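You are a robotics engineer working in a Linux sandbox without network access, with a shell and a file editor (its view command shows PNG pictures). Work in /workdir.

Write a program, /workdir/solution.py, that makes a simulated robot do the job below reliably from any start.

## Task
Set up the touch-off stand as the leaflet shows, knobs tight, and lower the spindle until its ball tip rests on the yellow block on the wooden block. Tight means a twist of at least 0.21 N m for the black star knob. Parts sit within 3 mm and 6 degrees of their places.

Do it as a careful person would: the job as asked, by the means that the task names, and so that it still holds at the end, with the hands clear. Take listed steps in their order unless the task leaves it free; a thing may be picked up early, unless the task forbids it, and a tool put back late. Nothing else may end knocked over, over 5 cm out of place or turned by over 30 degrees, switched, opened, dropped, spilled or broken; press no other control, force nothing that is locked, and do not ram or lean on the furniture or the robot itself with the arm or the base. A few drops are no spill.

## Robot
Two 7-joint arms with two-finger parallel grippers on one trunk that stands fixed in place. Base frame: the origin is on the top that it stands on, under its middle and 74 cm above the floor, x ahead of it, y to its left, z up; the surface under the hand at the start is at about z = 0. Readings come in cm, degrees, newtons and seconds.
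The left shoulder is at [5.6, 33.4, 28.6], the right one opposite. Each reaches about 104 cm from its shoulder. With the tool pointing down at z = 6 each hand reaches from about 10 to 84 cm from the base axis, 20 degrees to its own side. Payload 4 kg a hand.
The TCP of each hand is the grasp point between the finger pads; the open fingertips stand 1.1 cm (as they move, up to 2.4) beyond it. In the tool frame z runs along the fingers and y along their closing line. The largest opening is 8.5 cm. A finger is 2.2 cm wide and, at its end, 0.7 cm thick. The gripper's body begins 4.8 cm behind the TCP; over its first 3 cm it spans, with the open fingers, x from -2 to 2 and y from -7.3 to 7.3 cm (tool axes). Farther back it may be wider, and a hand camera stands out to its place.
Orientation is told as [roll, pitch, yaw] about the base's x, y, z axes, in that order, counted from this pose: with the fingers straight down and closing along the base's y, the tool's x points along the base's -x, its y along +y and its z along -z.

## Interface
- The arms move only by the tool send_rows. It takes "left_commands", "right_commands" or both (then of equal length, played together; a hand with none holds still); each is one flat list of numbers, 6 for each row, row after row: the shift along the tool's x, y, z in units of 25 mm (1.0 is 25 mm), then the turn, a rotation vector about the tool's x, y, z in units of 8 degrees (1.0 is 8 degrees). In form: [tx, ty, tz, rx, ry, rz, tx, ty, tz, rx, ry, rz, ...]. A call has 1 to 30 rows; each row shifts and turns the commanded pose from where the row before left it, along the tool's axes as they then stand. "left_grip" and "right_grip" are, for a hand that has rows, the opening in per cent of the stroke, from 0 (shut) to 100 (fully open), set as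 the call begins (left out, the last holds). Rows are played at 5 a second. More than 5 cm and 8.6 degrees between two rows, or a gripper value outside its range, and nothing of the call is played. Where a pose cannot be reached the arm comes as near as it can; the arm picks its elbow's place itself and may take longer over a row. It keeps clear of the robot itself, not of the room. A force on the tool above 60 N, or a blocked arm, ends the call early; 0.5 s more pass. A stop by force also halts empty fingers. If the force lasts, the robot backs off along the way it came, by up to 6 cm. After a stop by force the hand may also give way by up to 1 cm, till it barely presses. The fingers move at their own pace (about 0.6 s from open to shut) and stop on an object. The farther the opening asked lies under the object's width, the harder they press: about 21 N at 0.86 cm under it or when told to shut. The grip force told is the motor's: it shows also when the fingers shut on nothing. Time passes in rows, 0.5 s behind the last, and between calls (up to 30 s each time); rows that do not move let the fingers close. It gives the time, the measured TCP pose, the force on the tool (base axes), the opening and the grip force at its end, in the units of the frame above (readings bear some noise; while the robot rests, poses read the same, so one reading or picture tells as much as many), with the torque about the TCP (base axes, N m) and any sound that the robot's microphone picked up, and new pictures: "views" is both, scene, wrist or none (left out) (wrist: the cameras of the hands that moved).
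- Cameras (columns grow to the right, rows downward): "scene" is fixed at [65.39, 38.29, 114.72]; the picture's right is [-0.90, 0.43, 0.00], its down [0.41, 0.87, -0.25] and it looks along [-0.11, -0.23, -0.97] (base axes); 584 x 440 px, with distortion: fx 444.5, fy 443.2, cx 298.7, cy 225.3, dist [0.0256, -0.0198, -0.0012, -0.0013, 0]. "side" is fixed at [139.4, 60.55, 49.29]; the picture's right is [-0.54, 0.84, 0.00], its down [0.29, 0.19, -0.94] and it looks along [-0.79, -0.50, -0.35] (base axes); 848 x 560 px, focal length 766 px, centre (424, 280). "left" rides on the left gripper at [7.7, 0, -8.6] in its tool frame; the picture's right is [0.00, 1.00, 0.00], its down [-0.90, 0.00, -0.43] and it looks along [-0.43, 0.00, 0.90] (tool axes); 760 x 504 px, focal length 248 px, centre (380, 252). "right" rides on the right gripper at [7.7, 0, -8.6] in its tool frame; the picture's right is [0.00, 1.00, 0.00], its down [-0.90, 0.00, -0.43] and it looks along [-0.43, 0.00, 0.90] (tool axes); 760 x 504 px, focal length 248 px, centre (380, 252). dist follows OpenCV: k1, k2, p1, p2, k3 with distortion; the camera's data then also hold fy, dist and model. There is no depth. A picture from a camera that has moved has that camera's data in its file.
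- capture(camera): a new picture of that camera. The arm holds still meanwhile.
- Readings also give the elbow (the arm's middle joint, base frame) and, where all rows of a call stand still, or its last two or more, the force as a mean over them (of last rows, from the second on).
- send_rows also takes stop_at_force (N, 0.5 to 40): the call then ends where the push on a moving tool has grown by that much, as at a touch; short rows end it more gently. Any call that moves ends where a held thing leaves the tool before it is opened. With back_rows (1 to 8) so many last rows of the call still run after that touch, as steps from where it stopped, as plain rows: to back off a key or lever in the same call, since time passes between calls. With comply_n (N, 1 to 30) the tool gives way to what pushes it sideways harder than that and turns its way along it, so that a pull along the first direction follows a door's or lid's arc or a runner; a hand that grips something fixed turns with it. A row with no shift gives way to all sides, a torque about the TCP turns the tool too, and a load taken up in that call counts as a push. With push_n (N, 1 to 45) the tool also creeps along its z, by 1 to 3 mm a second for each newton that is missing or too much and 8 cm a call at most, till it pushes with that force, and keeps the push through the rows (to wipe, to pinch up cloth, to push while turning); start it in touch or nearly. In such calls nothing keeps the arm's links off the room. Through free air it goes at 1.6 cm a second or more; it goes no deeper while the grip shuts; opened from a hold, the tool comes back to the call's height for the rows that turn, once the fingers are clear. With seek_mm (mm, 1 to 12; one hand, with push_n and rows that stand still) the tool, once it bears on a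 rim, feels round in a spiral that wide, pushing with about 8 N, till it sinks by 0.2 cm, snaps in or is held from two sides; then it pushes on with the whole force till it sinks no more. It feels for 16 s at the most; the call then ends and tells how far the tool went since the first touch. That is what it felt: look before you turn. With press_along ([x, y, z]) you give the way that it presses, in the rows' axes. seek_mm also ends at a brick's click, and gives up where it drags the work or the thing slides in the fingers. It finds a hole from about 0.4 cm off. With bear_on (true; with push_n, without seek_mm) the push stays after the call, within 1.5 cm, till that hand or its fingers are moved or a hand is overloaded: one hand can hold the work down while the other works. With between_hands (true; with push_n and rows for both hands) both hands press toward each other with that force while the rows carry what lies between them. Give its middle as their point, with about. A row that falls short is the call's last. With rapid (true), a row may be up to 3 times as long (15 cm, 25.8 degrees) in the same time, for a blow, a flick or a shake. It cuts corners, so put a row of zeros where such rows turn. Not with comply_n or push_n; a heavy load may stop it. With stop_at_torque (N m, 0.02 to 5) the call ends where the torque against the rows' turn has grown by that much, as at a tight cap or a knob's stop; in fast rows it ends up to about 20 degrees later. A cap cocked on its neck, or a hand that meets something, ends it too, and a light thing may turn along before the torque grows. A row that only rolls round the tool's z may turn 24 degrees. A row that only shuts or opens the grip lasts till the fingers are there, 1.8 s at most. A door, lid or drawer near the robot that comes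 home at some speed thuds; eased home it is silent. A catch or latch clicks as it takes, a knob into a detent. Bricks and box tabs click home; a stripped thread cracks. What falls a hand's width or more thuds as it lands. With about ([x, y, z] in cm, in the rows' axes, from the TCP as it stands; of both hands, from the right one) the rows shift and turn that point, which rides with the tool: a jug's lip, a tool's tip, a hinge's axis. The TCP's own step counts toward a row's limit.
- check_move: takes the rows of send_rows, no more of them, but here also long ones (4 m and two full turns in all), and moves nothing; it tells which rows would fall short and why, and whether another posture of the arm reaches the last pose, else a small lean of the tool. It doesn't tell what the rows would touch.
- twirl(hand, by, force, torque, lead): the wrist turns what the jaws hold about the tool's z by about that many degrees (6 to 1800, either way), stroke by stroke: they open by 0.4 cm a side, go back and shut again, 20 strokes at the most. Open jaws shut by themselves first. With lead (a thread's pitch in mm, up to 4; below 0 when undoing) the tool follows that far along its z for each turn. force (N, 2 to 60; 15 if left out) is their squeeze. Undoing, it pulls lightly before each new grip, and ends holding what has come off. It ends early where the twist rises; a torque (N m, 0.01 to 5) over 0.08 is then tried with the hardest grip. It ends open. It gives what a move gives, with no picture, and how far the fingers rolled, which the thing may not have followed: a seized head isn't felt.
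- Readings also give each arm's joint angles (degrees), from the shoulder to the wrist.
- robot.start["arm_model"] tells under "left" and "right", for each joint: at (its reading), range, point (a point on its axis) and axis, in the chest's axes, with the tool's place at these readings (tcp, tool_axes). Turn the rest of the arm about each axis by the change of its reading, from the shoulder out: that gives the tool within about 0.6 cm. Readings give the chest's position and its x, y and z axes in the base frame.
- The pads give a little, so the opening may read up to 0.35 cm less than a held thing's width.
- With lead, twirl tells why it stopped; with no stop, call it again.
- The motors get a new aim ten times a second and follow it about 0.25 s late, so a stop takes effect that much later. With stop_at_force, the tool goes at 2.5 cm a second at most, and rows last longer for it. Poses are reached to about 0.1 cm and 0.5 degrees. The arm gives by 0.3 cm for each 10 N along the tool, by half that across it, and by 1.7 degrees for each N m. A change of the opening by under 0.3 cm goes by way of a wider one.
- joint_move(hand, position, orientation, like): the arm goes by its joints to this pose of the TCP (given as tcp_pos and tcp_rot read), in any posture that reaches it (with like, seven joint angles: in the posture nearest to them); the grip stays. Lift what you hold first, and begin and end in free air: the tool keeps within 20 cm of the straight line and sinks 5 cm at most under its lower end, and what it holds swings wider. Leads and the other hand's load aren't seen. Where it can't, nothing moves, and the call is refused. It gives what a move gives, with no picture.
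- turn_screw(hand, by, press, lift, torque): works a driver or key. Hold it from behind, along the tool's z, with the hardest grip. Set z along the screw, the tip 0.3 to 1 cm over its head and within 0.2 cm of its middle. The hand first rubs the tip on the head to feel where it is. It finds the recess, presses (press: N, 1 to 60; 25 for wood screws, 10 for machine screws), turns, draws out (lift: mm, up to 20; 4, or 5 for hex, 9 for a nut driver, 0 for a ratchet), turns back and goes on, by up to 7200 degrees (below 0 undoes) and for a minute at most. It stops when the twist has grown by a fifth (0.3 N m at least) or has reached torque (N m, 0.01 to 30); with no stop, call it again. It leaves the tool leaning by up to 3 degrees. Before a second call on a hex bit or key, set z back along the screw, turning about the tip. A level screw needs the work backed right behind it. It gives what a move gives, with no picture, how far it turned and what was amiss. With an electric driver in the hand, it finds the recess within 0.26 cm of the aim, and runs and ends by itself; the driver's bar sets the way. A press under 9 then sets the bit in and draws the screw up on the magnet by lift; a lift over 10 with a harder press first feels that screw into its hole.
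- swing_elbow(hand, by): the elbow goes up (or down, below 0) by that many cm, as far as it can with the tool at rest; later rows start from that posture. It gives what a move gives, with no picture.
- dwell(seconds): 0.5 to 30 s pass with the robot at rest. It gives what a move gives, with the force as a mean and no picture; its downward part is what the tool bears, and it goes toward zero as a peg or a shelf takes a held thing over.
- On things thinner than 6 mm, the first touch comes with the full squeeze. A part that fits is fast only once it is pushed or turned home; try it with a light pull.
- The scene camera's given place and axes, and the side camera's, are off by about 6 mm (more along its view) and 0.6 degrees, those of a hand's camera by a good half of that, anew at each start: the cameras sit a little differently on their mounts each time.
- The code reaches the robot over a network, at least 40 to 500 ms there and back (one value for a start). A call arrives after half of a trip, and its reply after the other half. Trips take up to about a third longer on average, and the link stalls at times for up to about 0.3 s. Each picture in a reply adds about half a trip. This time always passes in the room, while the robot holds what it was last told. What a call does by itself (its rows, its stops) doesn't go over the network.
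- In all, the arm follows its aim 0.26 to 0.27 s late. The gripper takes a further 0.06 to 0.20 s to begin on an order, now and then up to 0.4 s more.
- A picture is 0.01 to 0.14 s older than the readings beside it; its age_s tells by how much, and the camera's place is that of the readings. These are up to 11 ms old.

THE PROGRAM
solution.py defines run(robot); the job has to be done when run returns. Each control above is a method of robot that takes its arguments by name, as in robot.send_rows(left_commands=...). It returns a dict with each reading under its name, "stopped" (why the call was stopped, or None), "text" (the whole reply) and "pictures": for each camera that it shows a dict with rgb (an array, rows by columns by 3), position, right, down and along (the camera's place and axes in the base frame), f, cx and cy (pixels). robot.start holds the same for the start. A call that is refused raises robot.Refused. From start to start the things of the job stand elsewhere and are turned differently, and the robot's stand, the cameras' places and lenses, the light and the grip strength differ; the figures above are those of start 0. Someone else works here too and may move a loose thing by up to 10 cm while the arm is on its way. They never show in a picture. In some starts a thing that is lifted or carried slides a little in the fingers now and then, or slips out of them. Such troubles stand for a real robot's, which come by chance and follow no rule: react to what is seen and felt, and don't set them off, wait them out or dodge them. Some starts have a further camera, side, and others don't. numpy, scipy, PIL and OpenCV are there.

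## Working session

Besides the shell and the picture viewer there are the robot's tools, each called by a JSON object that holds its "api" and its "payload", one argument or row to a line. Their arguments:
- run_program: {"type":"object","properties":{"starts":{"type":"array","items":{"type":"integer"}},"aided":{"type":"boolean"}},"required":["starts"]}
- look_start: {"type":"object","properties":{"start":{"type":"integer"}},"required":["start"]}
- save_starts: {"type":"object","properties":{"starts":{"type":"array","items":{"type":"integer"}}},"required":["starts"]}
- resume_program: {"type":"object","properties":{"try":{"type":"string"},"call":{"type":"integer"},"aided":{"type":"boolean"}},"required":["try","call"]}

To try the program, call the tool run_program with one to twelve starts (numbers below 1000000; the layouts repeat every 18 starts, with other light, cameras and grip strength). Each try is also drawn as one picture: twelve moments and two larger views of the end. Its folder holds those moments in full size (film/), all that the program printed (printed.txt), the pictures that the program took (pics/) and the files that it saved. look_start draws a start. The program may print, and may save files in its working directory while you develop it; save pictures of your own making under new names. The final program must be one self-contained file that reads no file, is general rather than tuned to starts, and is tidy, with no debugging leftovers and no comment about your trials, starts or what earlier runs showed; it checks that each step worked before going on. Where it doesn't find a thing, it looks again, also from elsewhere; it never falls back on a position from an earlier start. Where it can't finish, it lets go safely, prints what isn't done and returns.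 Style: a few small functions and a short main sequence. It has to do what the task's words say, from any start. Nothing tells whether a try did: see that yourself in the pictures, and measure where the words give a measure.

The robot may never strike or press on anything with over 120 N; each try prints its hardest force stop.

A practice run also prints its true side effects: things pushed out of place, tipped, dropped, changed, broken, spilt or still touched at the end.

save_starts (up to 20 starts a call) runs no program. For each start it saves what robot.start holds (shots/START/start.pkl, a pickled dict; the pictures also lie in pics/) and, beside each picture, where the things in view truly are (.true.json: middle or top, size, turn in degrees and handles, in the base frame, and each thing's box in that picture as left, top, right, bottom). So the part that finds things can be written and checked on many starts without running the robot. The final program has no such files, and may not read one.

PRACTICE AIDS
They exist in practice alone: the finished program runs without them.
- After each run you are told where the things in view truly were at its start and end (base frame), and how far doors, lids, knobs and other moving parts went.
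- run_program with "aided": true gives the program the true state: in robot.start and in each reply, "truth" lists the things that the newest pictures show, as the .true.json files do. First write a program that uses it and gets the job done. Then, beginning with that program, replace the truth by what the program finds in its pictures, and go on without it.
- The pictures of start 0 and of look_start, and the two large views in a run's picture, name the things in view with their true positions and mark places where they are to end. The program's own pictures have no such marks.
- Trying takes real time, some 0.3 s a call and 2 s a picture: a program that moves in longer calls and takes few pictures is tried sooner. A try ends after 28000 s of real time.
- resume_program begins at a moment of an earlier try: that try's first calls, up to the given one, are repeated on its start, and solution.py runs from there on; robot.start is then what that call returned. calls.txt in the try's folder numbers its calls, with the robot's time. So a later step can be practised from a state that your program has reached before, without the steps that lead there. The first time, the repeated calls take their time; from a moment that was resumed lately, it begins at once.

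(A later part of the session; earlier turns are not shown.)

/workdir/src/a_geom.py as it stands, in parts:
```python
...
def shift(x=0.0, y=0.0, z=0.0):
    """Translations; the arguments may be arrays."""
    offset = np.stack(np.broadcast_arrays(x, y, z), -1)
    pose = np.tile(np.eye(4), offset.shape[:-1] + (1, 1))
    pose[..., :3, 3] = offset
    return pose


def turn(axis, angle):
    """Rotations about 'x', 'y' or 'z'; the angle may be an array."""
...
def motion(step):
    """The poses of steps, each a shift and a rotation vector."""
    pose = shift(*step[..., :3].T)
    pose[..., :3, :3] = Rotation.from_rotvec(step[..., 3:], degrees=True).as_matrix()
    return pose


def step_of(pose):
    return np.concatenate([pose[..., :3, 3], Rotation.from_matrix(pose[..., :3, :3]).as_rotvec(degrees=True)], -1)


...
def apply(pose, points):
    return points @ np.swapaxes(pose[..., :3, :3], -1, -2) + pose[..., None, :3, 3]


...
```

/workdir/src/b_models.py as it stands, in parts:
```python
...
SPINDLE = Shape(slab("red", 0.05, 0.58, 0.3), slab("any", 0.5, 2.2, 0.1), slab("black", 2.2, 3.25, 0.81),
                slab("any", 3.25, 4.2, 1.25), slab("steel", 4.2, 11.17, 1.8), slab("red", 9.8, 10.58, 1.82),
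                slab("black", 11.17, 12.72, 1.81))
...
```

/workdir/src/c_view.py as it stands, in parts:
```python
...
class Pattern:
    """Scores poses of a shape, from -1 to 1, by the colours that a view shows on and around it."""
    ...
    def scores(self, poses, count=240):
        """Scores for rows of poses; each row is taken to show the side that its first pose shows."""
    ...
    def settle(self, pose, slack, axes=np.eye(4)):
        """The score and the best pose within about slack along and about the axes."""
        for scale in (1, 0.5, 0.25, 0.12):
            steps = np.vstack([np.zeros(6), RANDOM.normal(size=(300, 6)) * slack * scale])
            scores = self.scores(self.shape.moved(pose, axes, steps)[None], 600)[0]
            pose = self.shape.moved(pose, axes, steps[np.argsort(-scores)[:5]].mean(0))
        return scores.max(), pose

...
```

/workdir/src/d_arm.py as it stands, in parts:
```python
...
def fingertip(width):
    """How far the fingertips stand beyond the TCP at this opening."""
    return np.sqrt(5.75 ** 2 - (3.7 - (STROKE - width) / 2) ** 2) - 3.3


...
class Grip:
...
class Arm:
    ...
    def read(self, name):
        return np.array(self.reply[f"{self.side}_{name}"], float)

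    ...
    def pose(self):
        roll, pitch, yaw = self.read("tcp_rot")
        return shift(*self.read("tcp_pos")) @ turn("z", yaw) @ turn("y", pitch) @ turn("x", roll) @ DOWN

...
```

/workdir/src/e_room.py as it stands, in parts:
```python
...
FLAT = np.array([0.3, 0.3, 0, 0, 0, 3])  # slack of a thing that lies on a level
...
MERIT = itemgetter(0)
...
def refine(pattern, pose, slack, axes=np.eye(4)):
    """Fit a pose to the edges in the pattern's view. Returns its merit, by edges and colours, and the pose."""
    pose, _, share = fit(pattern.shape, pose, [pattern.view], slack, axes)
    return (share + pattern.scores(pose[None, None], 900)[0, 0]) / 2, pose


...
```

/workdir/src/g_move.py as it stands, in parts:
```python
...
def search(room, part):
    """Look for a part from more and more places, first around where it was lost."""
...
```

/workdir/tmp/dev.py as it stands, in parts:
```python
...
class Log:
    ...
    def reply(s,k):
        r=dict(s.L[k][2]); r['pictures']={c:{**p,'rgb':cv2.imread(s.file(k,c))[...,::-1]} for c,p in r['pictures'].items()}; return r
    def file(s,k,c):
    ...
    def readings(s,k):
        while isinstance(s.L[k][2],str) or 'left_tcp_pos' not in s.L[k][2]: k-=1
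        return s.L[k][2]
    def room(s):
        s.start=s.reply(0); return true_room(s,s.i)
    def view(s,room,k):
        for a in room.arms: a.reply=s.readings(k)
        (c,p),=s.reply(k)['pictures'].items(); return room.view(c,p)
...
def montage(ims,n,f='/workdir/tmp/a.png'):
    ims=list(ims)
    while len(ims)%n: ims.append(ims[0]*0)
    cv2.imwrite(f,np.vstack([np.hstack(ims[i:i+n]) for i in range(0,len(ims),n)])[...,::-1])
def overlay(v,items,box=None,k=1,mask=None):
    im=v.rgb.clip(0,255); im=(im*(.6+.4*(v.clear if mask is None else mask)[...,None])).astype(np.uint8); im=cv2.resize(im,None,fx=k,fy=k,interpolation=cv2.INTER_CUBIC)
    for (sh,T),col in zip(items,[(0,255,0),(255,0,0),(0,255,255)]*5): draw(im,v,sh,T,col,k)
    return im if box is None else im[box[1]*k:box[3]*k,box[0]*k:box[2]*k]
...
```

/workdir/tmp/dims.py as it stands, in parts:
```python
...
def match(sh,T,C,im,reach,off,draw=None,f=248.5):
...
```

```bash
cd /workdir; for d in runs/009_* runs/010_* runs/011_*; do echo "== $d"; sed -n '/installed bushing/,$p' $d/printed.txt | grep "picked\|gauge\|lowered" | cut -c1-170 | head -8; done; for s in 112 114; do echo == $s; grep -n "finds no way" -B3 -A2 runs/017_start$s/printed.txt | cut -c1-200; done; sed -n '/installed bushing/,$p' runs/017_start120/printed.txt | cut -c1-200 | head -40
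```

```text
== runs/009_start10
== runs/009_start9
== runs/010_start12
== runs/010_start17
== runs/010_start19
== runs/010_start23
== runs/010_start3
== runs/010_start32
== runs/010_start34
== runs/010_start8
== runs/011_start36
== runs/011_start40
  [446 t1314/2391] picked spindle right tilt 15 width 3.6 off [ 0.05 -0.   -0.01 -0.    0.1  -0.  ]
== runs/011_start41
  [385 t1062/1915] picked spindle left tilt 30 width 3.58 off [ 0.03  0.   -0.04  0.   -0.2   0.  ]
  [403 t1113/2032] picked spindle right tilt 30 width 3.52 off [-0.02 -0.   -0.09  0.   -0.1  -0.  ]
  [406 t1120/2050] gauge 0.53 0.62 0.41 0.62 0.41 slid [ 0.01  0.   -0.01] ry 0.7 err [ 0.01  0.05 -0.07] true tilt 1
  [410 t1132/2075] lowered True off [-0.14 -0.1  -0.05 -0.1   0.22  0.11] tool tilt 59
== runs/011_start42
  [482 t1432/2625] picked spindle left tilt 15 width 3.53 off [ 0.03 -0.    0.06 -0.   -0.2  -0.  ]
== runs/011_start43
  [507 t1490/3063] picked spindle left tilt 15 width 3.59 off [-0.02  0.   -0.17 -0.    0.3  -0.  ]
  [531 t1532/3163] picked spindle left tilt 45 width 3.64 off [ 0.02  0.   -0.06  0.   -0.    0.  ]
  [534 t1539/3184] gauge 0.38 0.67 0.45 0.66 0.50 slid [ 0.07  0.   -0.07] ry 0.9 err [ 0.06 -0.03  0.03] true tilt 0
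  [538 t1549/3194] lowered True off [ 0.1  -0.01  2.42  0.    0.05 -0.03] tool tilt 44
  [539 t1549/3196] gauge 0.69 0.71 0.67 0.72 0.56 slid [ 0. -0. -0.] ry 0.0 err [-0.04  0.07  0.  ] true tilt 1
  [542 t1555/3210] gauge 0.69 0.69 0.68 0.69 0.43 slid [ 0. -0. -0.] ry -0.0 err [-0.05  0.03  0.02] true tilt 1
  [546 t1567/3227] lowered True off [ 0.07 -0.09  0.06  0.14 -0.05 -0.29] tool tilt 44
== runs/011_start45
  [344 t1027/1918] picked spindle left tilt 37 width 3.59 off [-0.02  0.   -0.08  0.    0.2   0.  ]
  [363 t1074/2024] picked spindle right tilt 37 width 3.55 off [ 0.01 -0.   -0.05  0.    0.1  -0.  ]
  [366 t1081/2052] gauge 0.42 0.28 0.34 0.17 0.35 slid [ 0.04 -0.   -0.03] ry 0.7 err [ 0.05 -0.03  0.07] true tilt 0
  [370 t1098/2084] lowered True off [ 0.13 -0.09  0.06 -0.31  0.09  0.08] tool tilt 52
== runs/011_start47
  [561 t1805/3439] picked spindle left tilt 15 width 3.54 off [-0.07  0.   -0.04  0.   -0.    0.  ]
== runs/011_start50
  [625 t2025/4413] picked spindle right tilt 45 width 3.51 off [ 0.06  0.   -0.07  0.   -0.   -0.  ]
== 112
1-  [0 t0/0] begin 13:09:14 ['scene', 'right', 'left', 'side']
2-  [10 t25/28] calibrated left [60.021, -9.466, 0.0, 0.0, 0.0, 0.318] [  7.54  -0.12  -8.88 -19.9  -19.76  88.19]
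3:the left arm finds no way
4-  [21 t49/55] calibrated right [60.008, -9.466, 0.0, 0.0, 0.0, 0.24] [  7.49  -0.06  -9.03 -20.08 -19.69  88.32]
5-  [21 t49/62] leaflet [55.27 19.03 13.47] 17.7 []
--
67-      twirl 160 720.0 5 None [68.78, -9.51, 16.81] [28.0, 58.8, 26.3, 38.2, -22.3, 86.0, -157.1] []
68-      twirl 161 450.0 5 the twist at the wrist rose to the torque asked for [68.79, -9.49, 16.78] [21.2, 57.9, 2.1, 37.9, -1.4, 84.0, -27.6] []
69-  [163 t705/654] == installed second knob True cpu 31
70:the left arm finds no way
71:the left arm finds no way
72:the left arm finds no way
73:the left arm finds no way
74-  [168 t724/677] recognise bushing merit 0.87 shown 1.00 moved [-0.01 -0.12  0.  ] tilt 0
75-  [168 t724/677] study bushing [93.85  4.67  1.55] 
--
79-  [182 t753/706] lowered True off [ 0.   -0.01  0.26 -0.4  -0.08 -0.45] tool tilt 38
80-  [185 t758/711] seated? bushing True 0.59 [-0.   -0.   -0.05 -0.05  0.49  0.33] 
81-  [185 t758/711] == installed bushing True cpu 40
82:the left arm finds no way
83:the left arm finds no way
84:the left arm finds no way
85:the left arm finds no way
86-  [190 t779/737] recognise spindle merit 0.75 shown 1.00 moved [-0.08  0.01  0.  ] tilt 90
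87-  [190 t779/737] study spindle [ 73.32 -31.59   1.82] 
== 114
62-  [146 t686/608] lowered True off [ 0.09  0.05  0.09  0.   -0.02  0.06] tool tilt 7
63-  [149 t691/613] seated? bushing True 0.71 [-0.02  0.08  0.13 -0.3   0.26  0.  ] 
64-  [149 t691/613] == installed bushing True cpu 24
65:the left arm finds no way
66:the left arm finds no way
67:the left arm finds no way
68:the left arm finds no way
69-  [153 t717/650] recognise spindle merit 0.80 shown 1.00 moved [ 0.35 -0.05  0.  ] tilt 90
70-  [153 t717/650] study spindle [76.74 -1.43  1.82] 
  [257 t908/885] == installed bushing True cpu 45
  [263 t930/904] recognise spindle merit 0.83 shown 1.00 moved [ 0.02 -0.03  0.  ] tilt 90
  [263 t930/904] study spindle [13.28 15.57  1.82] 
  [270 t945/917] picked spindle right tilt 0 width 3.64 off [ 0.04  0.   -0.06  0.    0.1  -0.  ]
  [274 t956/934] gauge 0.30 0.07 0.36 0.29 0.37 slid [1.19 0.   2.95] ry 45.4 
      stop 278 send_rows stopped in row 27 (right hand): the force on the tool changed by as mu [49.38, 9.04, 19.39] [0.5, -0.1, -3.5] [0.03, -0.02, 0.0] []
  [278 t971/954] lowered True off [-0.01 -0.19  0.53 -0.42 -0.28  0.01] tool tilt 45
  [279 t971/957] gauge 0.49 0.24 0.50 0.19 0.42 slid [-1.2  -0.   -3.75] ry -54.7 
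the spindle did not come home
      REFUSED 281 joint_move it found no way there; nothing moved
      REFUSED 282 joint_move it found no way there; nothing moved
      REFUSED 283 joint_move it found no way there; nothing moved
the right arm finds no way
      REFUSED 284 joint_move it found no way there; nothing moved
      REFUSED 285 joint_move it found no way there; nothing moved
      REFUSED 286 joint_move it found no way there; nothing moved
the right arm finds no way
      REFUSED 287 joint_move it found no way there; nothing moved
      REFUSED 288 joint_move it found no way there; nothing moved
      REFUSED 289 joint_move it found no way there; nothing moved
the right arm finds no way
      REFUSED 290 joint_move it found no way there; nothing moved
      REFUSED 291 joint_move it found no way there; nothing moved
      REFUSED 292 joint_move it found no way there; nothing moved
the right arm finds no way
      REFUSED 293 joint_move it found no way there; nothing moved
      REFUSED 294 joint_move it found no way there; nothing moved
      REFUSED 295 joint_move it found no way there; nothing moved
the right arm finds no way
      REFUSED 296 joint_move it found no way there; nothing moved
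      REFUSED 297 joint_move it found no way there; nothing moved
      REFUSED 298 joint_move it found no way there; nothing moved
the right arm finds no way
      REFUSED 299 joint_move it found no way there; nothing moved
      REFUSED 301 joint_move it found no way there; nothing moved
      REFUSED 302 joint_move it found no way there; nothing moved
the right arm finds no way
      REFUSED 303 joint_move it found no way there; nothing moved
      REFUSED 304 joint_move it found no way there; nothing moved
      REFUSED 305 joint_move it found no way there; nothing moved
```

```bash
cd /workdir; export OMP_NUM_THREADS=1 OPENBLAS_NUM_THREADS=1; grep -h "stock" runs/017_start11[24]/printed.txt | cut -c1-120; cat > tmp/t56.py <<'E'
exec(open('/workdir/tmp/dev.py').read())
def moves(name,ks):
    g=Log(name)
    for k in ks:
        n,a,r=g.L[k]
        if n=='joint_move': print(k,a['hand'],np.round(a['like']),np.round(a['position']),np.round(a['orientation']), r if isinstance(r,str) else '')
        elif n=='send_rows' and not isinstance(r,str):
            h='left' if 'left_commands' in a else 'right'; print(k,'   rows',h,r[h+'_joint angles'],r[h+'_tcp_pos'],r[h+'_tcp_rot'])
if __name__=='__main__':
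    moves('017_start112',range(8,20)); print(); moves('017_start112',range(160,170)); print(); moves('017_start112',range(183,191));print(); moves('017_start114',range(147,154));print(); moves('017_start120',range(268,317))
E
python3 tmp/t56.py
```

```text
  [21 t49/84] stock [[-8.431000000000001, -44.0, 0.0], [124.0, 43.0, 0.0]] [('wood', [31.0, -11.8, 2.0]), ('yell', [24.7
  [21 t48/75] stock [[-8.0, -43.0, 0.0], [118.0, 43.0, 0.0]] [('wood', [52.5, -22.2, 2.0]), ('yell', [38.4, -21.3, 1.2])
8 left [ 32.  56.   0.  33.  -0.  91. -94.] [62. -2. 22.] [   0.   -0. -118.] 
9    rows left [32.3, 56.1, 1.1, 32.2, -1.1, 91.9, -93.4] [62.09, -2.29, 22.06] [-0.2, -0.1, -118.3]
11 left [  38.   14.   17.   73.   -0.  110. -110.] [36. 20. 42.] [-13.   9. -92.] 
12 left [ 12. -10.   0.  55.   0. 108. -93.] [34. 27. 65.] [ 27.  -2. -99.] 
13 right [48. 39. -0. 70. 15. 76. 71.] [48.  2. 21.] [ -0. -15. -56.] 
14    rows right [47.3, 38.8, -1.5, 70.2, 16.0, 75.3, 70.4] [47.87, 2.18, 21.25] [0.2, -15.0, -56.5]
16 right [24. 42. -0. 60. -0. 77.  0.] [60. -9. 22.] [   0.    0. -156.] 
17    rows right [24.0, 42.1, 1.2, 60.5, -0.8, 77.4, 0.6] [60.01, -9.46, 21.98] [0.0, 0.0, -156.5]
19 right [  3.  43.  -0.  61. -15.  78. -76.] [ 63. -22.  21.] [ -0. -15. 104.] 

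162    rows right [21.2, 57.9, 2.1, 37.9, -1.4, 84.0, -27.6] [68.79, -9.49, 16.77] [0.2, 0.4, 172.4]
163    rows right [21.0, 58.5, 2.4, 21.0, -1.7, 100.3, -27.7] [68.7, -9.53, 25.29] [0.2, 0.4, 172.4]
164 right [ 12. -10.  -0.  55.  -0. 108. -28.] [ 34. -27.  65.] [-13.  24. 161.] 
165 left [ 29.  13.  18.  73.  10.  97. -79.] [45. 29. 42.] [  -6.   13. -113.] 
166 left [ 14.  76. -21.  20.  22.  48.  -3.] [92.  5. 12.] [ -0.  37. 161.] 
167    rows left [14.8, 76.1, -17.2, 20.0, 18.1, 47.3, -2.5] [92.44, 5.27, 11.54] [0.3, 37.5, 161.3]
169    rows left [14.8, 76.2, -17.2, 20.0, 18.1, 47.3, -2.5] [92.44, 5.27, 11.54] [0.3, 37.5, 161.3]

183    rows left [51.5, 39.7, 7.7, 91.5, 40.7, 21.1, -66.8] [58.65, -9.05, 15.7] [0.5, 37.4, 165.2]
184    rows left [46.9, 33.5, 0.4, 86.0, 35.2, 32.2, -57.1] [58.69, -9.02, 23.58] [0.6, 37.4, 165.2]
186 left [ 25.  21.  -4.  75.  12. 104. -29.] [41. 21. 36.] [ -19.  -11. -178.] 
187 left [ 12. -10.   0.  55.   0. 108. -57.] [34. 27. 65.] [  23.   14. -132.] 
188 right [-10.  69.  -0.  27. -21.  88. -32.] [ 75. -34.  12.] [-16. -14. 138.] 
189    rows right [-10.2, 68.7, 0.3, 27.6, -21.0, 87.7, -32.1] [75.35, -34.27, 11.47] [-15.5, -14.5, 138.0]

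147    rows right [22.8, 49.9, 1.5, 57.4, -3.6, 79.1, -20.2] [59.92, -9.46, 15.61] [0.0, -6.8, -179.3]
148    rows right [22.7, 47.1, 1.6, 48.2, -3.6, 91.0, -20.7] [59.88, -9.53, 23.58] [0.0, -6.7, -179.3]
150 right [ 12. -10.  -0.  55.  -0. 108. -21.] [ 34. -27.  65.] [-10.  25. 169.] 
151 right [  39.   68.   -0.   36.   34.   69. -111.] [74.  2. 11.] [-17.  29. 114.] 
152    rows right [39.7, 67.7, 2.5, 35.7, 31.5, 68.8, -110.0] [74.05, 1.57, 11.31] [-17.1, 28.9, 114.1]

268    rows right [84.8, 45.7, -1.8, 94.1, 1.9, 40.0, 69.3] [9.39, 17.31, 3.01] [0.1, 0.1, -23.1]
269    rows right [84.7, 45.8, -2.0, 94.1, 2.1, 40.1, 69.6] [9.39, 17.3, 2.99] [0.1, 0.1, -22.7]
270    rows right [84.9, 38.3, -1.8, 90.8, 1.3, 51.0, 70.1] [9.29, 17.24, 10.83] [-0.2, 0.0, -22.7]
271 right [ 80.  24.   1. 106.   7.  29.  73.] [18. 19. 19.] [ 22.   1. -22.] 
272 right [ 73.  27.   0. 109. -12.  -7.  41.] [26. 29. 24.] [ 32.  42. -66.] 
273 right [ 58.  41.  -0. 133. -29. -85.   3.] [49.  9. 29.] [180.  90.  30.] 
275    rows right [51.2, 19.6, -0.7, 106.4, -124.3, -18.7, 109.9] [49.42, 9.18, 27.93] [-0.4, 45.2, -150.4]
276    rows right [51.1, 20.6, -0.6, 106.9, -123.6, -17.8, 109.4] [49.33, 9.2, 26.71] [-0.2, 44.4, -149.7]
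277    rows right [52.1, 21.1, 0.6, 107.1, -122.3, -17.5, 107.4] [49.45, 9.2, 26.39] [-0.2, 44.5, -150.3]
278    rows right [85.0, 34.4, 47.8, 114.1, -108.6, 9.1, 82.9] [49.38, 9.04, 19.39] [0.6, 45.0, -149.5]
280    rows right [49.2, 19.0, -3.7, 105.3, -126.1, -21.1, 112.7] [49.36, 9.11, 28.88] [0.5, 45.0, -149.7]
281 right [ 68.  21.  -1. 101. -39.  35. 112.] [16. 23. 26.] [ 27.  24. -22.] it found no way there; nothing moved
282 right [ 54.  24.   0. 108. -60.   8. 115.] [40. 19. 24.] [ 36.  28. -59.] it found no way there; nothing moved
283 right [ 68.  20.   2. 102. -47.  21. 116.] [24. 26. 29.] [ 40.  23. -29.] it found no way there; nothing moved
284 right [ 82.  34.  -0. 100.  11.  40. -61.] [17. 15. 11.] [   0.    9. -150.] it found no way there; nothing moved
285 right [ 63.  21.  -2. 103. -70.   4.  42.] [33. 28. 32.] [ -36.   44. -157.] it found no way there; nothing moved
286 right [ 66.  31.  -4. 102. -38.  21.   7.] [21. 26. 18.] [ -28.   21. -141.] it found no way there; nothing moved
287 right [ 55.  20.  -3. 125. -36.  38. 120.] [14.  2. 14.] [  3.  22. -31.] it found no way there; nothing moved
288 right [ 61.  21.  -3. 121. -28.  32. 125.] [16.  5. 14.] [ 12.  13. -13.] it found no way there; nothing moved
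289 right [ 58.  18.  -2. 120. -38.  28. 127.] [21. 10. 17.] [ 21.  16. -23.] it found no way there; nothing moved
290 right [ 52.  30. -12.  99. -23.  27.  94.] [28. 22. 20.] [ 23.  22. -40.] it found no way there; nothing moved
291 right [ 49.  22.  -7. 102. -49.  12.  87.] [39. 22. 30.] [ 28.  43. -73.] it found no way there; nothing moved
292 right [ 54.  22. -23. 103. -24.  29.  90.] [14. 23. 25.] [ 23.  27. -29.] it found no way there; nothing moved
293 right [ 64.  20.  13. 106. -89.  10. 123.] [41. 21. 32.] [ 36.  43. -71.] it found no way there; nothing moved
294 right [ 92.  34.  30.  96. -45.  46. 128.] [15. 22. 17.] [ 18.  12. -11.] it found no way there; nothing moved
295 right [ 87.  33.  30. 101. -55.  42. 115.] [20. 21. 17.] [ 15.  23. -38.] it found no way there; nothing moved
296 right [ 58.  21. -26. 101.  20.  35. -34.] [19. 20. 25.] [  -7.   25. -122.] it found no way there; nothing moved
297 right [ 54.  27. -13. 101. -37.  11.  21.] [30. 28. 26.] [ -27.   38. -140.] it found no way there; nothing moved
298 right [ 58.  33. -25. 107.  -1.  31. -14.] [11. 16. 12.] [ -16.    7. -118.] it found no way there; nothing moved
299 right [ 61.  20.  -0. 127.  12.  25. -41.] [26. -3. 11.] [   0.    9. -150.] it found no way there; nothing moved
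300 right [  55.   18.   -3.  113. -110.  -15.   95.] [43. 12. 26.] [  -4.   45. -146.] 
301 right [ 61.  20.  -0. 127.  12.  25. -41.] [26. -3. 11.] [   0.    9. -150.] it found no way there; nothing moved
302 right [ 57.  20.  -0. 124.  -9.  20. -19.] [27.  3. 13.] [ -11.   13. -152.] it found no way there; nothing moved
303 right [ 27.  27. -44. 125.  19.  44. 127.] [18. -7. 11.] [ 0.  9. 30.] it found no way there; nothing moved
304 right [ 40.  22. -24. 119. -46.  14. 111.] [24. 15. 19.] [ 23.  29. -46.] it found no way there; nothing moved
305 right [ 35.  20. -34. 118. -16.  26. 114.] [18. 10. 19.] [ 23.  14. -11.] it found no way there; nothing moved
306 right [ 89.  22.  37. 124. -54.  33. 107.] [21.  6. 14.] [  8.  19. -61.] it found no way there; nothing moved
307 right [ 81.  21.  28. 121. -66.  22. 102.] [27. 12. 18.] [ 13.  29. -77.] it found no way there; nothing moved
308 right [ 70.  18.  21. 119. -76.  10.  99.] [37. 11. 23.] [ 18.  37. -95.] it found no way there; nothing moved
309 right [ 96.  27.  45. 127. -22.  30. -36.] [26. -5. 11.] [  0.   9. 180.] it found no way there; nothing moved
310 right [ 63.  19.   6. 116. -86. -10.  68.] [42. 13. 25.] [  -7.   47. -147.] 
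311 right [ 96.  27.  45. 127. -22.  30. -36.] [26. -5. 11.] [  0.   9. 180.] it found no way there; nothing moved
312 right [ 78.  20.  28. 123. -53.  14.  13.] [33.  7. 17.] [ -20.   22. -166.] it found no way there; nothing moved
313 right [ 52.  30. -33. 106. -17.  31.  82.] [ 6. 19. 18.] [  8.  29. -30.] it found no way there; nothing moved
314 right [ 55.  25. -10. 110. -56.   8.  75.] [29. 23. 22.] [  6.  42. -94.] 
315 right [ 45.  50. -62.  98.  39.  63.  92.] [ 9. 11. 11.] [-0.  9. 30.] 
```

```bash
cd /workdir; export OMP_NUM_THREADS=1 OPENBLAS_NUM_THREADS=1; cat > tmp/t57.py <<'E'
exec(open('/workdir/tmp/dev.py').read())
def pics(name,ks,n=2,scale=1):
    g=Log(name); ims=[]
    for k in ks:
        (c,p),=g.reply(k)['pictures'].items(); im=cv2.resize(np.ascontiguousarray(p['rgb']),(int(760*scale),int(504*scale)),interpolation=cv2.INTER_AREA); cv2.putText(im,f'{name[-3:]} {k}',(8,24),0,.7,(255,0,0),2); ims.append(im)
    return ims
if __name__=='__main__':
    ims=[]
    for a in sys.argv[2:]:
        name,ks=a.split(':'); ims+=pics(name,[int(k) for k in ks.split(',')],scale=1 if sys.argv[1]=='2' else .7)
    montage(ims,int(sys.argv[1]))
E
python3 tmp/t57.py 2 017_start120:274,279,316,337
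```

```text
(no output)
```

View /workdir/tmp/a.png

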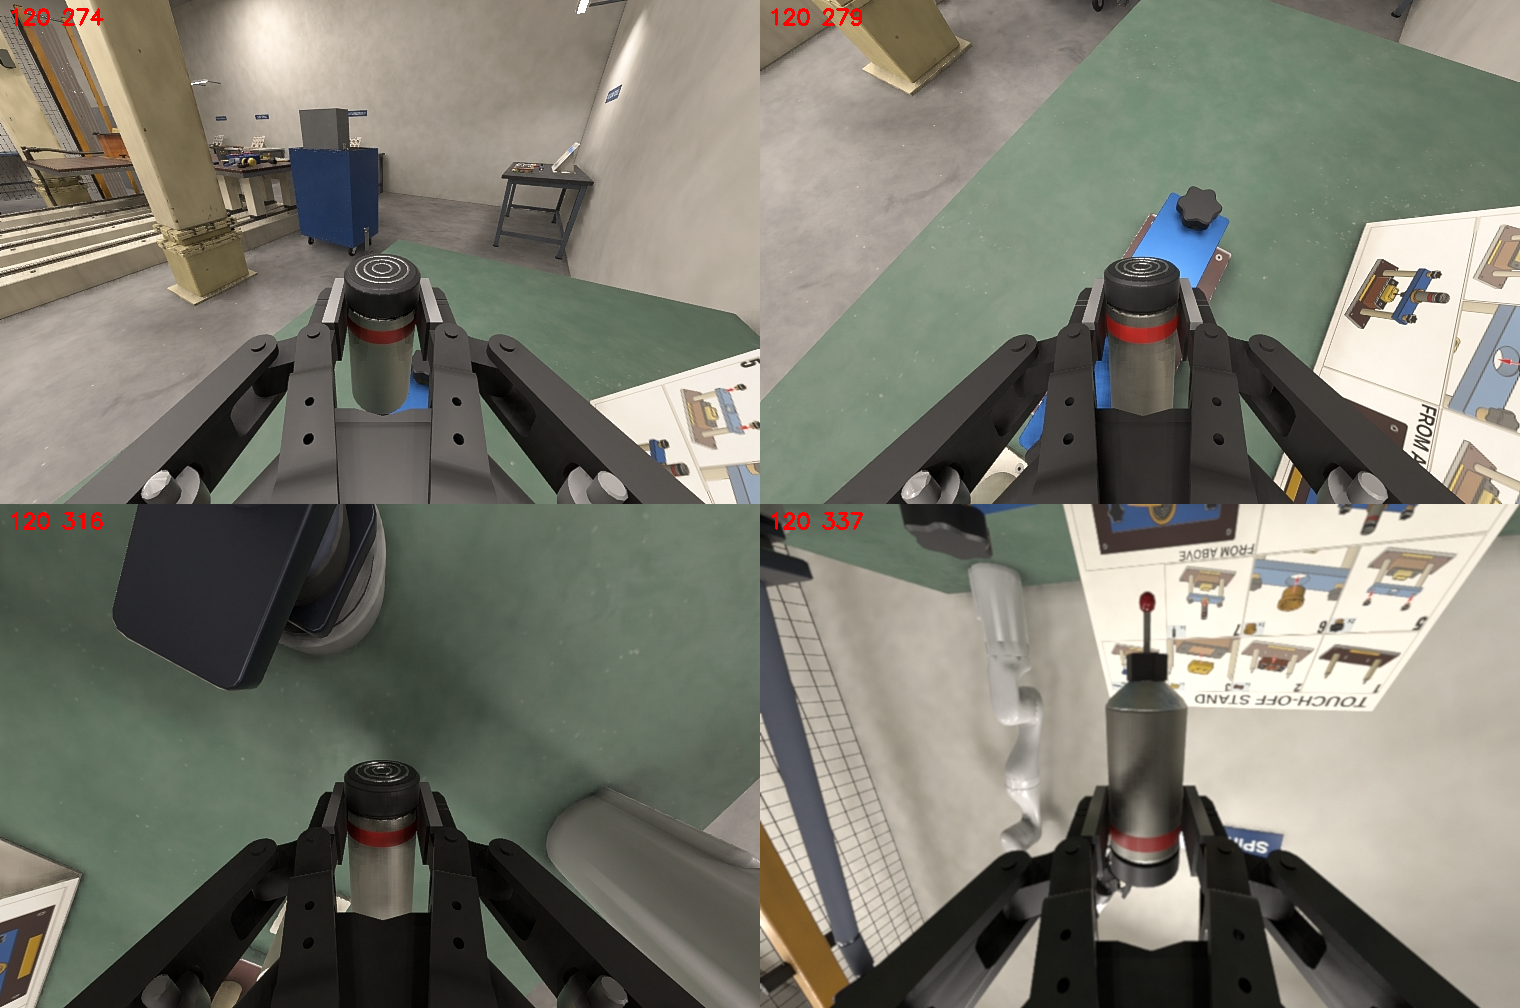

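```bash
cd /workdir; export OMP_NUM_THREADS=1 OPENBLAS_NUM_THREADS=1; cat > tmp/t58.py <<'E'
# data set of in-hand spindle views: (run, call, side, mount, prior grip = as picked, true grip or None)
exec(open('/workdir/tmp/dev.py').read())
import re
def nums(s): return np.array([float(x) for x in re.findall(r'-?\d+\.?\d*',s)])
def cases(name):
    g=Log(name); room=g.room(); txt=open(g.dir+'/printed.txt').read().split('\n'); out=[]; prior=None
    for l in txt:
        m=re.match(r'\s*\[(\d+) t\S+ (.*)',l)
        if not m: continue
        k,s=int(m[1]),m[2]
        if s.startswith('calibrated'):
            a,b=re.findall(r'\[(.*?)\]',s); room.arms['right' in s].mount=motion(nums(b)); room.stand.pose=motion(nums(a))
        if s.startswith('study spindle'): mid=nums(s); ks=k
        if s.startswith('picked'):
            prior=None
            if 'spindle' in s:
                arm=room.arms['right' in s]; sp=room.parts[-1]
                v=g.view(room,ks); best=(0,None)
                for p in room.parts: p.pose=None
                pat=Pattern(SPINDLE,v,v.clear); lv=mid[2]-1.82
                if abs(lv)>.2: continue
                best=max((refine(pat,P,FLAT) for _,P in pat.search(sp.rests[:1],[mid[:2]],0)),key=MERIT)
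                arm.reply=g.L[k-1][2]; prior=inv(best[1])@arm.pose; cur=[]
        if s.startswith('gauge') and prior is not None:
            c=dict(name=name,k=k,side=arm.side,mount=arm.mount,prior=prior,true=None,line=s,stand=room.stand.pose); out.append(c); cur.append(c)
        if s.startswith('lowered True') and prior is not None:
            arm.reply=g.L[k][2]; last=arm.pose
        if s.startswith('== installed spindle True') and prior is not None:
            S=room.stand.pose@shift(z=7.4)
            t=min((inv(S@turn('z',a))@last for a in np.arange(0,360,.5)),key=lambda T:norm(T[:3,1]-prior[:3,1]))
            cur[-1]['true']=t
    return out
if __name__=='__main__':
    D=[]
    for f in sorted(glob.glob('/workdir/runs/*/pics/000_left.png')):
        name=f.split('/')[-3]
        if not os.path.exists(f'/workdir/runs/{name}/log.pkl') or name[:3] in ('013','014','015','016'): continue
        cs=cases(name); D+=cs
        for c in cs:
            e=None if c['true'] is None else (apply(inv(c['true']),np.array([[0,0,9.2]]))[0]-apply(inv(c['prior']),np.array([[0,0,9.2]]))[0], step_of(inv(c['true'])@c['prior'])[3:])
            print(name,c['k'],'cam side',np.sign(c['prior'][2,0]),c['line'][:70],e)
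    pickle.dump(D,open('/workdir/tmp/sp.pkl','wb'))
E
sed -i 's/^import re/import re,os/' tmp/t58.py; python3 tmp/t58.py 2>&1 | sed 's/array//g'
```

```text
Traceback (most recent call last):
  File "/workdir/tmp/t58.py", line 38, in <module>
    cs=cases(name); D+=cs
  File "/workdir/tmp/t58.py", line 6, in cases
    g=Log(name); room=g.room(); txt=open(g.dir+'/printed.txt').read().split('\n'); out=[]; prior=None
                      ~~~~~~^^
  File "<string>", line 60, in room
  File "<string>", line 38, in true_room
IndexError: list index out of range
```

```bash
cd /workdir; export OMP_NUM_THREADS=1 OPENBLAS_NUM_THREADS=1; sed -i "s/s.start=s.reply(0); return true_room(s,s.i)/s.start=s.reply(0); return true_room(s,s.i%18)/" tmp/dev.py; python3 tmp/t58.py 2>&1 | sed 's/array//g'
```

```text
012_start100 233 cam side -1.0 gauge 0.14 0.01 0.23 0.03 0.19 slid [0. 0. 0.] ry 0.0  (([0.06, 0.11, 0.01]), ([ 0.11,  0.  , -0.19]))
012_start101 157 cam side -1.0 gauge 0.44 0.57 0.62 0.57 0.60 slid [0.04 0.   0.02] ry -0.1  (([-0.01, -0.01,  0.16]), ([-0.29,  0.2 ,  0.29]))
012_start102 178 cam side 1.0 gauge 0.41 0.28 0.32 0.21 0.32 slid [-0.21  0.    1.83] ry 16.5  None
012_start102 185 cam side 1.0 gauge 0.56 0.57 0.47 0.57 0.45 slid [ 0.  0. -0.] ry 0.0  None
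012_start102 190 cam side 1.0 gauge 0.59 0.60 0.47 0.59 0.53 slid [-0.  0.  0.] ry 0.0  None
012_start102 193 cam side 1.0 gauge 0.57 0.57 0.42 0.57 0.43 slid [-0.  0.  0.] ry -0.0  (([ 0.09, -0.04,  0.73]), ([ 0.13, 16.5 , -0.04]))
012_start103 171 cam side -1.0 gauge 0.40 0.43 0.37 0.42 0.42 slid [ 0. -0. -0.] ry 0.0  None
012_start103 176 cam side -1.0 gauge 0.46 0.53 0.47 0.52 0.58 slid [0.01 0.   0.  ] ry 2.5  None
012_start103 179 cam side -1.0 gauge 0.40 0.42 0.39 0.42 0.41 slid [-0. -0. -0.] ry 0.0  None
012_start103 184 cam side -1.0 gauge 0.48 0.53 0.53 0.53 0.51 slid [-0.  0.  0.] ry -0.0  None
012_start103 187 cam side -1.0 gauge 0.38 0.43 0.45 0.43 0.40 slid [-0. -0. -0.] ry -0.0  (([0.05, 0.06, 0.18]), ([ 0.28,  2.4 , -0.15]))
012_start104 198 cam side -1.0 gauge 0.23 0.08 0.20 0.03 0.21 slid [0.33 0.   0.19] ry 7.0  None
012_start104 203 cam side -1.0 gauge 0.26 0.17 0.12 0.15 0.24 slid [ 0.05 -0.    0.02] ry -2.9  None
012_start104 206 cam side -1.0 gauge 0.25 0.11 0.20 0.05 0.23 slid [-0.  0. -0.] ry -0.0  None
012_start104 211 cam side -1.0 gauge 0.41 0.47 0.39 0.47 0.44 slid [ 0. -0. -0.] ry -0.0  None
012_start104 214 cam side -1.0 gauge 0.22 0.13 0.24 0.06 0.24 slid [0. 0. 0.] ry 0.0  None
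012_start104 219 cam side -1.0 gauge 0.38 0.41 0.33 0.40 0.43 slid [ 0. -0. -0.] ry 0.0  None
012_start104 240 cam side -1.0 gauge 0.27 0.18 0.24 0.13 0.26 slid [ 0.02 -0.    0.02] ry -0.1  (([0.11, 0.03, 0.01]), ([ 0.13, -0.1 ,  0.1 ]))
012_start105 170 cam side -1.0 gauge 0.56 0.63 0.63 0.63 0.61 slid [-0.  0. -0.] ry -0.2  (([ 0.06, -0.02,  0.01]), ([ 0.23, -0.3 , -0.  ]))
012_start106 33 cam side -1.0 gauge 0.54 0.69 0.70 0.70 0.71 slid [-0.02 -0.   -0.18] ry 1.9  None
012_start106 197 cam side -1.0 gauge 0.46 0.45 0.44 0.45 0.42 slid [-0.  0.  0.] ry 0.0  (([-0.01,  0.06,  0.08]), ([ 0.22, -0.1 , -0.17]))
012_start107 195 cam side -1.0 gauge 0.26 0.23 0.29 0.11 0.25 slid [-0.39  0.    1.91] ry -27.1  None
012_start107 200 cam side -1.0 gauge 0.42 0.57 0.58 0.57 0.55 slid [0.09 0.   0.05] ry 4.5  None
012_start107 203 cam side -1.0 gauge 0.49 0.50 0.45 0.51 0.44 slid [-0.  0. -0.] ry -0.0  (([0.04, 0.05, 0.74]), ([  0.13, -22.61,  -0.25]))
012_start108 331 cam side 1.0 gauge 0.59 0.72 0.71 0.71 0.62 slid [-0.02 -0.    0.01] ry 0.7  (([ 0.1 ,  0.05, -0.02]), ([-0.21,  0.7 , -0.17]))
012_start110 159 cam side 1.0 gauge 0.56 0.67 0.60 0.72 0.54 slid [-0.06  0.    0.03] ry 0.3  (([ 0.01,  0.08, -0.13]), ([ 0.04,  0.4 , -0.04]))
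012_start111 184 cam side 1.0 gauge 0.27 -0.02 0.24 -0.01 0.24 slid [-0.04 -0.    0.  ] ry 1.0  (([ 0.04, -0.08,  0.05]), ([ 0.15,  0.8 , -0.17]))
017_start112 200 cam side 1.0 gauge 0.23 0.24 0.19 0.11 0.16 slid [-0. -0.  0.] ry 0.0  (([ 0.02, -0.04, -0.03]), ([-0.16, -0.13, -0.29]))
017_start113 217 cam side 1.0 gauge 0.62 0.62 0.57 0.63 0.41 slid [ 0. -0.  0.] ry -0.0  None
017_start113 222 cam side 1.0 gauge 0.56 0.60 0.42 0.61 0.38 slid [0. 0. 0.] ry -0.0  None
017_start113 225 cam side 1.0 gauge 0.62 0.62 0.41 0.64 0.43 slid [ 0. -0.  0.] ry 0.0  (([ 0.16,  0.08, -0.02]), ([ 0.18, -0.1 ,  0.29]))
017_start114 163 cam side -1.0 gauge 0.29 0.13 0.23 0.12 0.11 slid [0.03 0.   0.02] ry 0.7  None
017_start114 168 cam side -1.0 gauge 0.47 0.50 0.47 0.49 0.53 slid [ 0.  0. -0.] ry -0.0  None
017_start114 171 cam side -1.0 gauge 0.26 0.14 0.26 0.11 0.26 slid [0. 0. 0.] ry -0.0  None
017_start114 176 cam side -1.0 gauge 0.45 0.49 0.47 0.49 0.46 slid [0. 0. 0.] ry -0.0  None
017_start114 179 cam side -1.0 gauge 0.33 0.15 0.22 0.10 0.24 slid [ 0.  0. -0.] ry -0.0  (([0.1 , 0.04, 0.13]), ([-0.51,  0.94,  0.62]))
017_start115 33 cam side 1.0 gauge 0.61 0.68 0.68 0.68 0.70 slid [-0. -0.  0.] ry 0.2  None
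017_start115 211 cam side 1.0 gauge 0.45 0.25 0.38 0.21 0.31 slid [ 0.06  0.   -0.06] ry 0.8  (([-0.05, -0.01, -0.13]), ([ 0.09,  0.7 , -0.25]))
017_start116 139 cam side 1.0 gauge 0.77 0.79 0.78 0.81 0.73 slid [-0.  0.  0.] ry -0.0  None
017_start116 243 cam side 1.0 gauge 0.40 0.71 0.54 0.72 0.45 slid [ 0.02  0.   -0.02] ry 0.7  (([-0.08,  0.13, -0.07]), ([-0.13,  0.9 , -0.19]))
017_start117 179 cam side -1.0 gauge 0.52 0.50 0.50 0.52 0.52 slid [-0.  0.  0.] ry -0.0  (([ 0.07, -0.01,  0.03]), ([ 0.06, -0.  , -0.09]))
017_start118 199 cam side -1.0 gauge 0.40 0.41 0.39 0.42 0.42 slid [0. 0. 0.] ry 0.0  (([ 0.07, -0.14,  0.03]), ([ 0.18,  0.  , -0.25]))
017_start119 220 cam side -1.0 gauge 0.56 0.64 0.64 0.60 0.62 slid [-0.01  0.   -0.  ] ry 0.1  (([0.05, 0.03, 0.01]), ([-0.18, -0.04,  0.25]))
017_start120 274 cam side 1.0 gauge 0.30 0.07 0.36 0.29 0.37 slid [1.19 0.   2.95] ry 45.4  None
017_start120 279 cam side 1.0 gauge 0.49 0.24 0.50 0.19 0.42 slid [-1.2  -0.   -3.75] ry -54.7  None
017_start120 316 cam side 1.0 gauge 0.64 0.65 0.57 0.66 0.54 slid [0. 0. 0.] ry 0.0  None
017_start120 337 cam side -1.0 gauge -0.04 -0.05 -0.01 0.02 0.02 slid [-0.  0. -0.] ry 0.0  (([ 0.02,  0.  , -0.02]), ([ 0.25,  0.08, -0.34]))
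017_start121 166 cam side -1.0 gauge 0.51 0.52 0.50 0.53 0.48 slid [-0. -0. -0.] ry -0.0  (([ 0.04,  0.16, -0.06]), ([-0.06, -0.5 , -0.  ]))
017_start122 196 cam side -1.0 gauge 0.54 0.53 0.46 0.52 0.39 slid [0. 0. 0.] ry 0.0  None
017_start122 201 cam side -1.0 gauge 0.60 0.59 0.43 0.61 0.52 slid [ 0.  0. -0.] ry 0.0  None
017_start122 204 cam side -1.0 gauge 0.55 0.55 0.53 0.50 0.42 slid [0. 0. 0.] ry 0.0  None
017_start122 209 cam side -1.0 gauge 0.57 0.57 0.42 0.60 0.54 slid [-0.  0. -0.] ry 0.0  None
017_start122 212 cam side -1.0 gauge 0.54 0.54 0.54 0.51 0.43 slid [0. 0. 0.] ry -0.0  (([0.01, 0.02, 0.06]), ([ 0.19,  0.  , -0.03]))
017_start123 175 cam side -1.0 gauge 0.65 0.66 0.69 0.67 0.66 slid [0. 0. 0.] ry 0.0  None
017_start123 180 cam side -1.0 gauge 0.15 0.10 0.15 0.09 0.13 slid [ 0.  0. -0.] ry -0.0  None
017_start123 183 cam side -1.0 gauge 0.64 0.67 0.68 0.68 0.67 slid [0. 0. 0.] ry -0.0  None
017_start123 188 cam side -1.0 gauge 0.39 0.40 0.37 0.39 0.36 slid [-0.  0.  0.] ry -0.0  None
017_start123 191 cam side -1.0 gauge 0.65 0.68 0.67 0.66 0.67 slid [0. 0. 0.] ry -0.0  (([ 0.01, -0.04,  0.08]), ([0.23, 0.  , 0.06]))
```

```bash
cd /workdir; export OMP_NUM_THREADS=1 OPENBLAS_NUM_THREADS=1; cat > tmp/t59.py <<'E'
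exec(open('/workdir/tmp/dev.py').read())
D=pickle.load(open('/workdir/tmp/sp.pkl','rb'))
def setup(c):
    g=Log(c['name']); room=g.room(); arm=room.arms[c['side']=='right']; arm.mount=c['mount']
    for a in room.arms: a.reply=g.readings(c['k'])
    (cam,p),=g.reply(c['k'])['pictures'].items(); v=room.view(cam,p,depth=20); sp=room.parts[-1]
    arm.part,arm.grip=sp,Grip(c['prior'],3.6,5.4); sp.pose=arm.pose@inv(c['prior']); room.view=lambda *a,**k:v
    return room,arm,sp,v
if __name__=='__main__':
    c=[c for c in D if c['name']=='017_start120' and c['k']==274][0]
    room,arm,sp,v=setup(c); pads=arm.pose@shift(z=fingertip(3.6)-1); pat=Pattern(SPINDLE,v,v.clear); ims=[]
    axes = arm.pose @ turn("y", np.degrees(np.arctan2(arm.pose[2, 0], arm.pose[2, 2])))
    for ang in range(-60,76,15):
        guess=pads@turn('y',ang)@inv(pads)@sp.pose; slack=np.array([.5,.05,.5,.3,4,.3])
        for st in (guess,pat.settle(guess,2*slack,axes)[1]):
            m,P=refine(pat,st,slack,axes); d=step_of(inv(pads)@P@inv(sp.pose)@pads); col=pat.scores(P[None,None],900)[0,0]
            print(ang,'%.2f edge %.2f col %.2f'%(m,2*m-col,col),d)
            if st is guess and ang in(-15,0,15,30,45,60): ims.append(overlay(v,[(SPINDLE,P)],(300,230,460,440),3))
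    montage(ims,3)
E
python3 tmp/t59.py
```

```text
-60 0.08 edge 0.32 col -0.16 [ -0.19   0.    -0.02  -0.   -61.19   0.  ]
-60 0.17 edge 0.36 col -0.03 [ -0.58   0.05   2.52  -0.13 -89.75   0.16]
-45 0.11 edge 0.38 col -0.15 [ -0.13   0.    -0.03  -0.01 -44.46   0.01]
-45 0.11 edge 0.29 col -0.08 [  0.5    0.11  -1.73  -0.21 -40.06   0.15]
-30 0.10 edge 0.36 col -0.17 [ -0.02   0.     0.14  -0.   -30.78   0.01]
-30 0.14 edge 0.34 col -0.07 [  0.77   0.15  -1.31  -0.3  -26.13   0.45]
-15 0.11 edge 0.34 col -0.12 [ -0.04  -0.02   0.07   0.01 -15.46  -0.05]
-15 0.19 edge 0.48 col -0.11 [ -0.19   0.08  -0.5   -0.43 -16.18   0.46]
0 0.36 edge 0.80 col -0.08 [-0.11  0.08  0.06  0.    0.86  0.11]
0 0.21 edge 0.32 col 0.10 [ 1.05  0.02  2.52 -0.13  5.47  0.08]
15 0.18 edge 0.33 col 0.02 [-0.05  0.01 -0.07  0.01 14.44  0.05]
15 0.22 edge 0.30 col 0.15 [ 0.03  0.07  1.62  0.03 18.73  0.6 ]
30 0.29 edge 0.35 col 0.24 [-0.17 -0.01  0.16  0.   29.37  0.01]
30 0.31 edge 0.39 col 0.23 [-0.59 -0.05  0.86 -0.05 25.54 -0.14]
45 0.37 edge 0.45 col 0.29 [ 0.04  0.01 -0.1   0.01 45.31  0.01]
45 0.27 edge 0.32 col 0.22 [-0.61 -0.03  0.97  0.07 27.55 -0.43]
60 0.24 edge 0.57 col -0.09 [-0.09 -0.02  0.02 -0.02 60.32 -0.04]
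60 0.34 edge 0.46 col 0.23 [ 0.32 -0.03  0.87 -0.58 76.74 -0.27]
75 0.30 edge 0.40 col 0.20 [ 0.05 -0.   -0.07  0.03 73.36  0.04]
75 0.31 edge 0.41 col 0.22 [-0.27 -0.05  0.97  0.11 81.07 -0.16]
```

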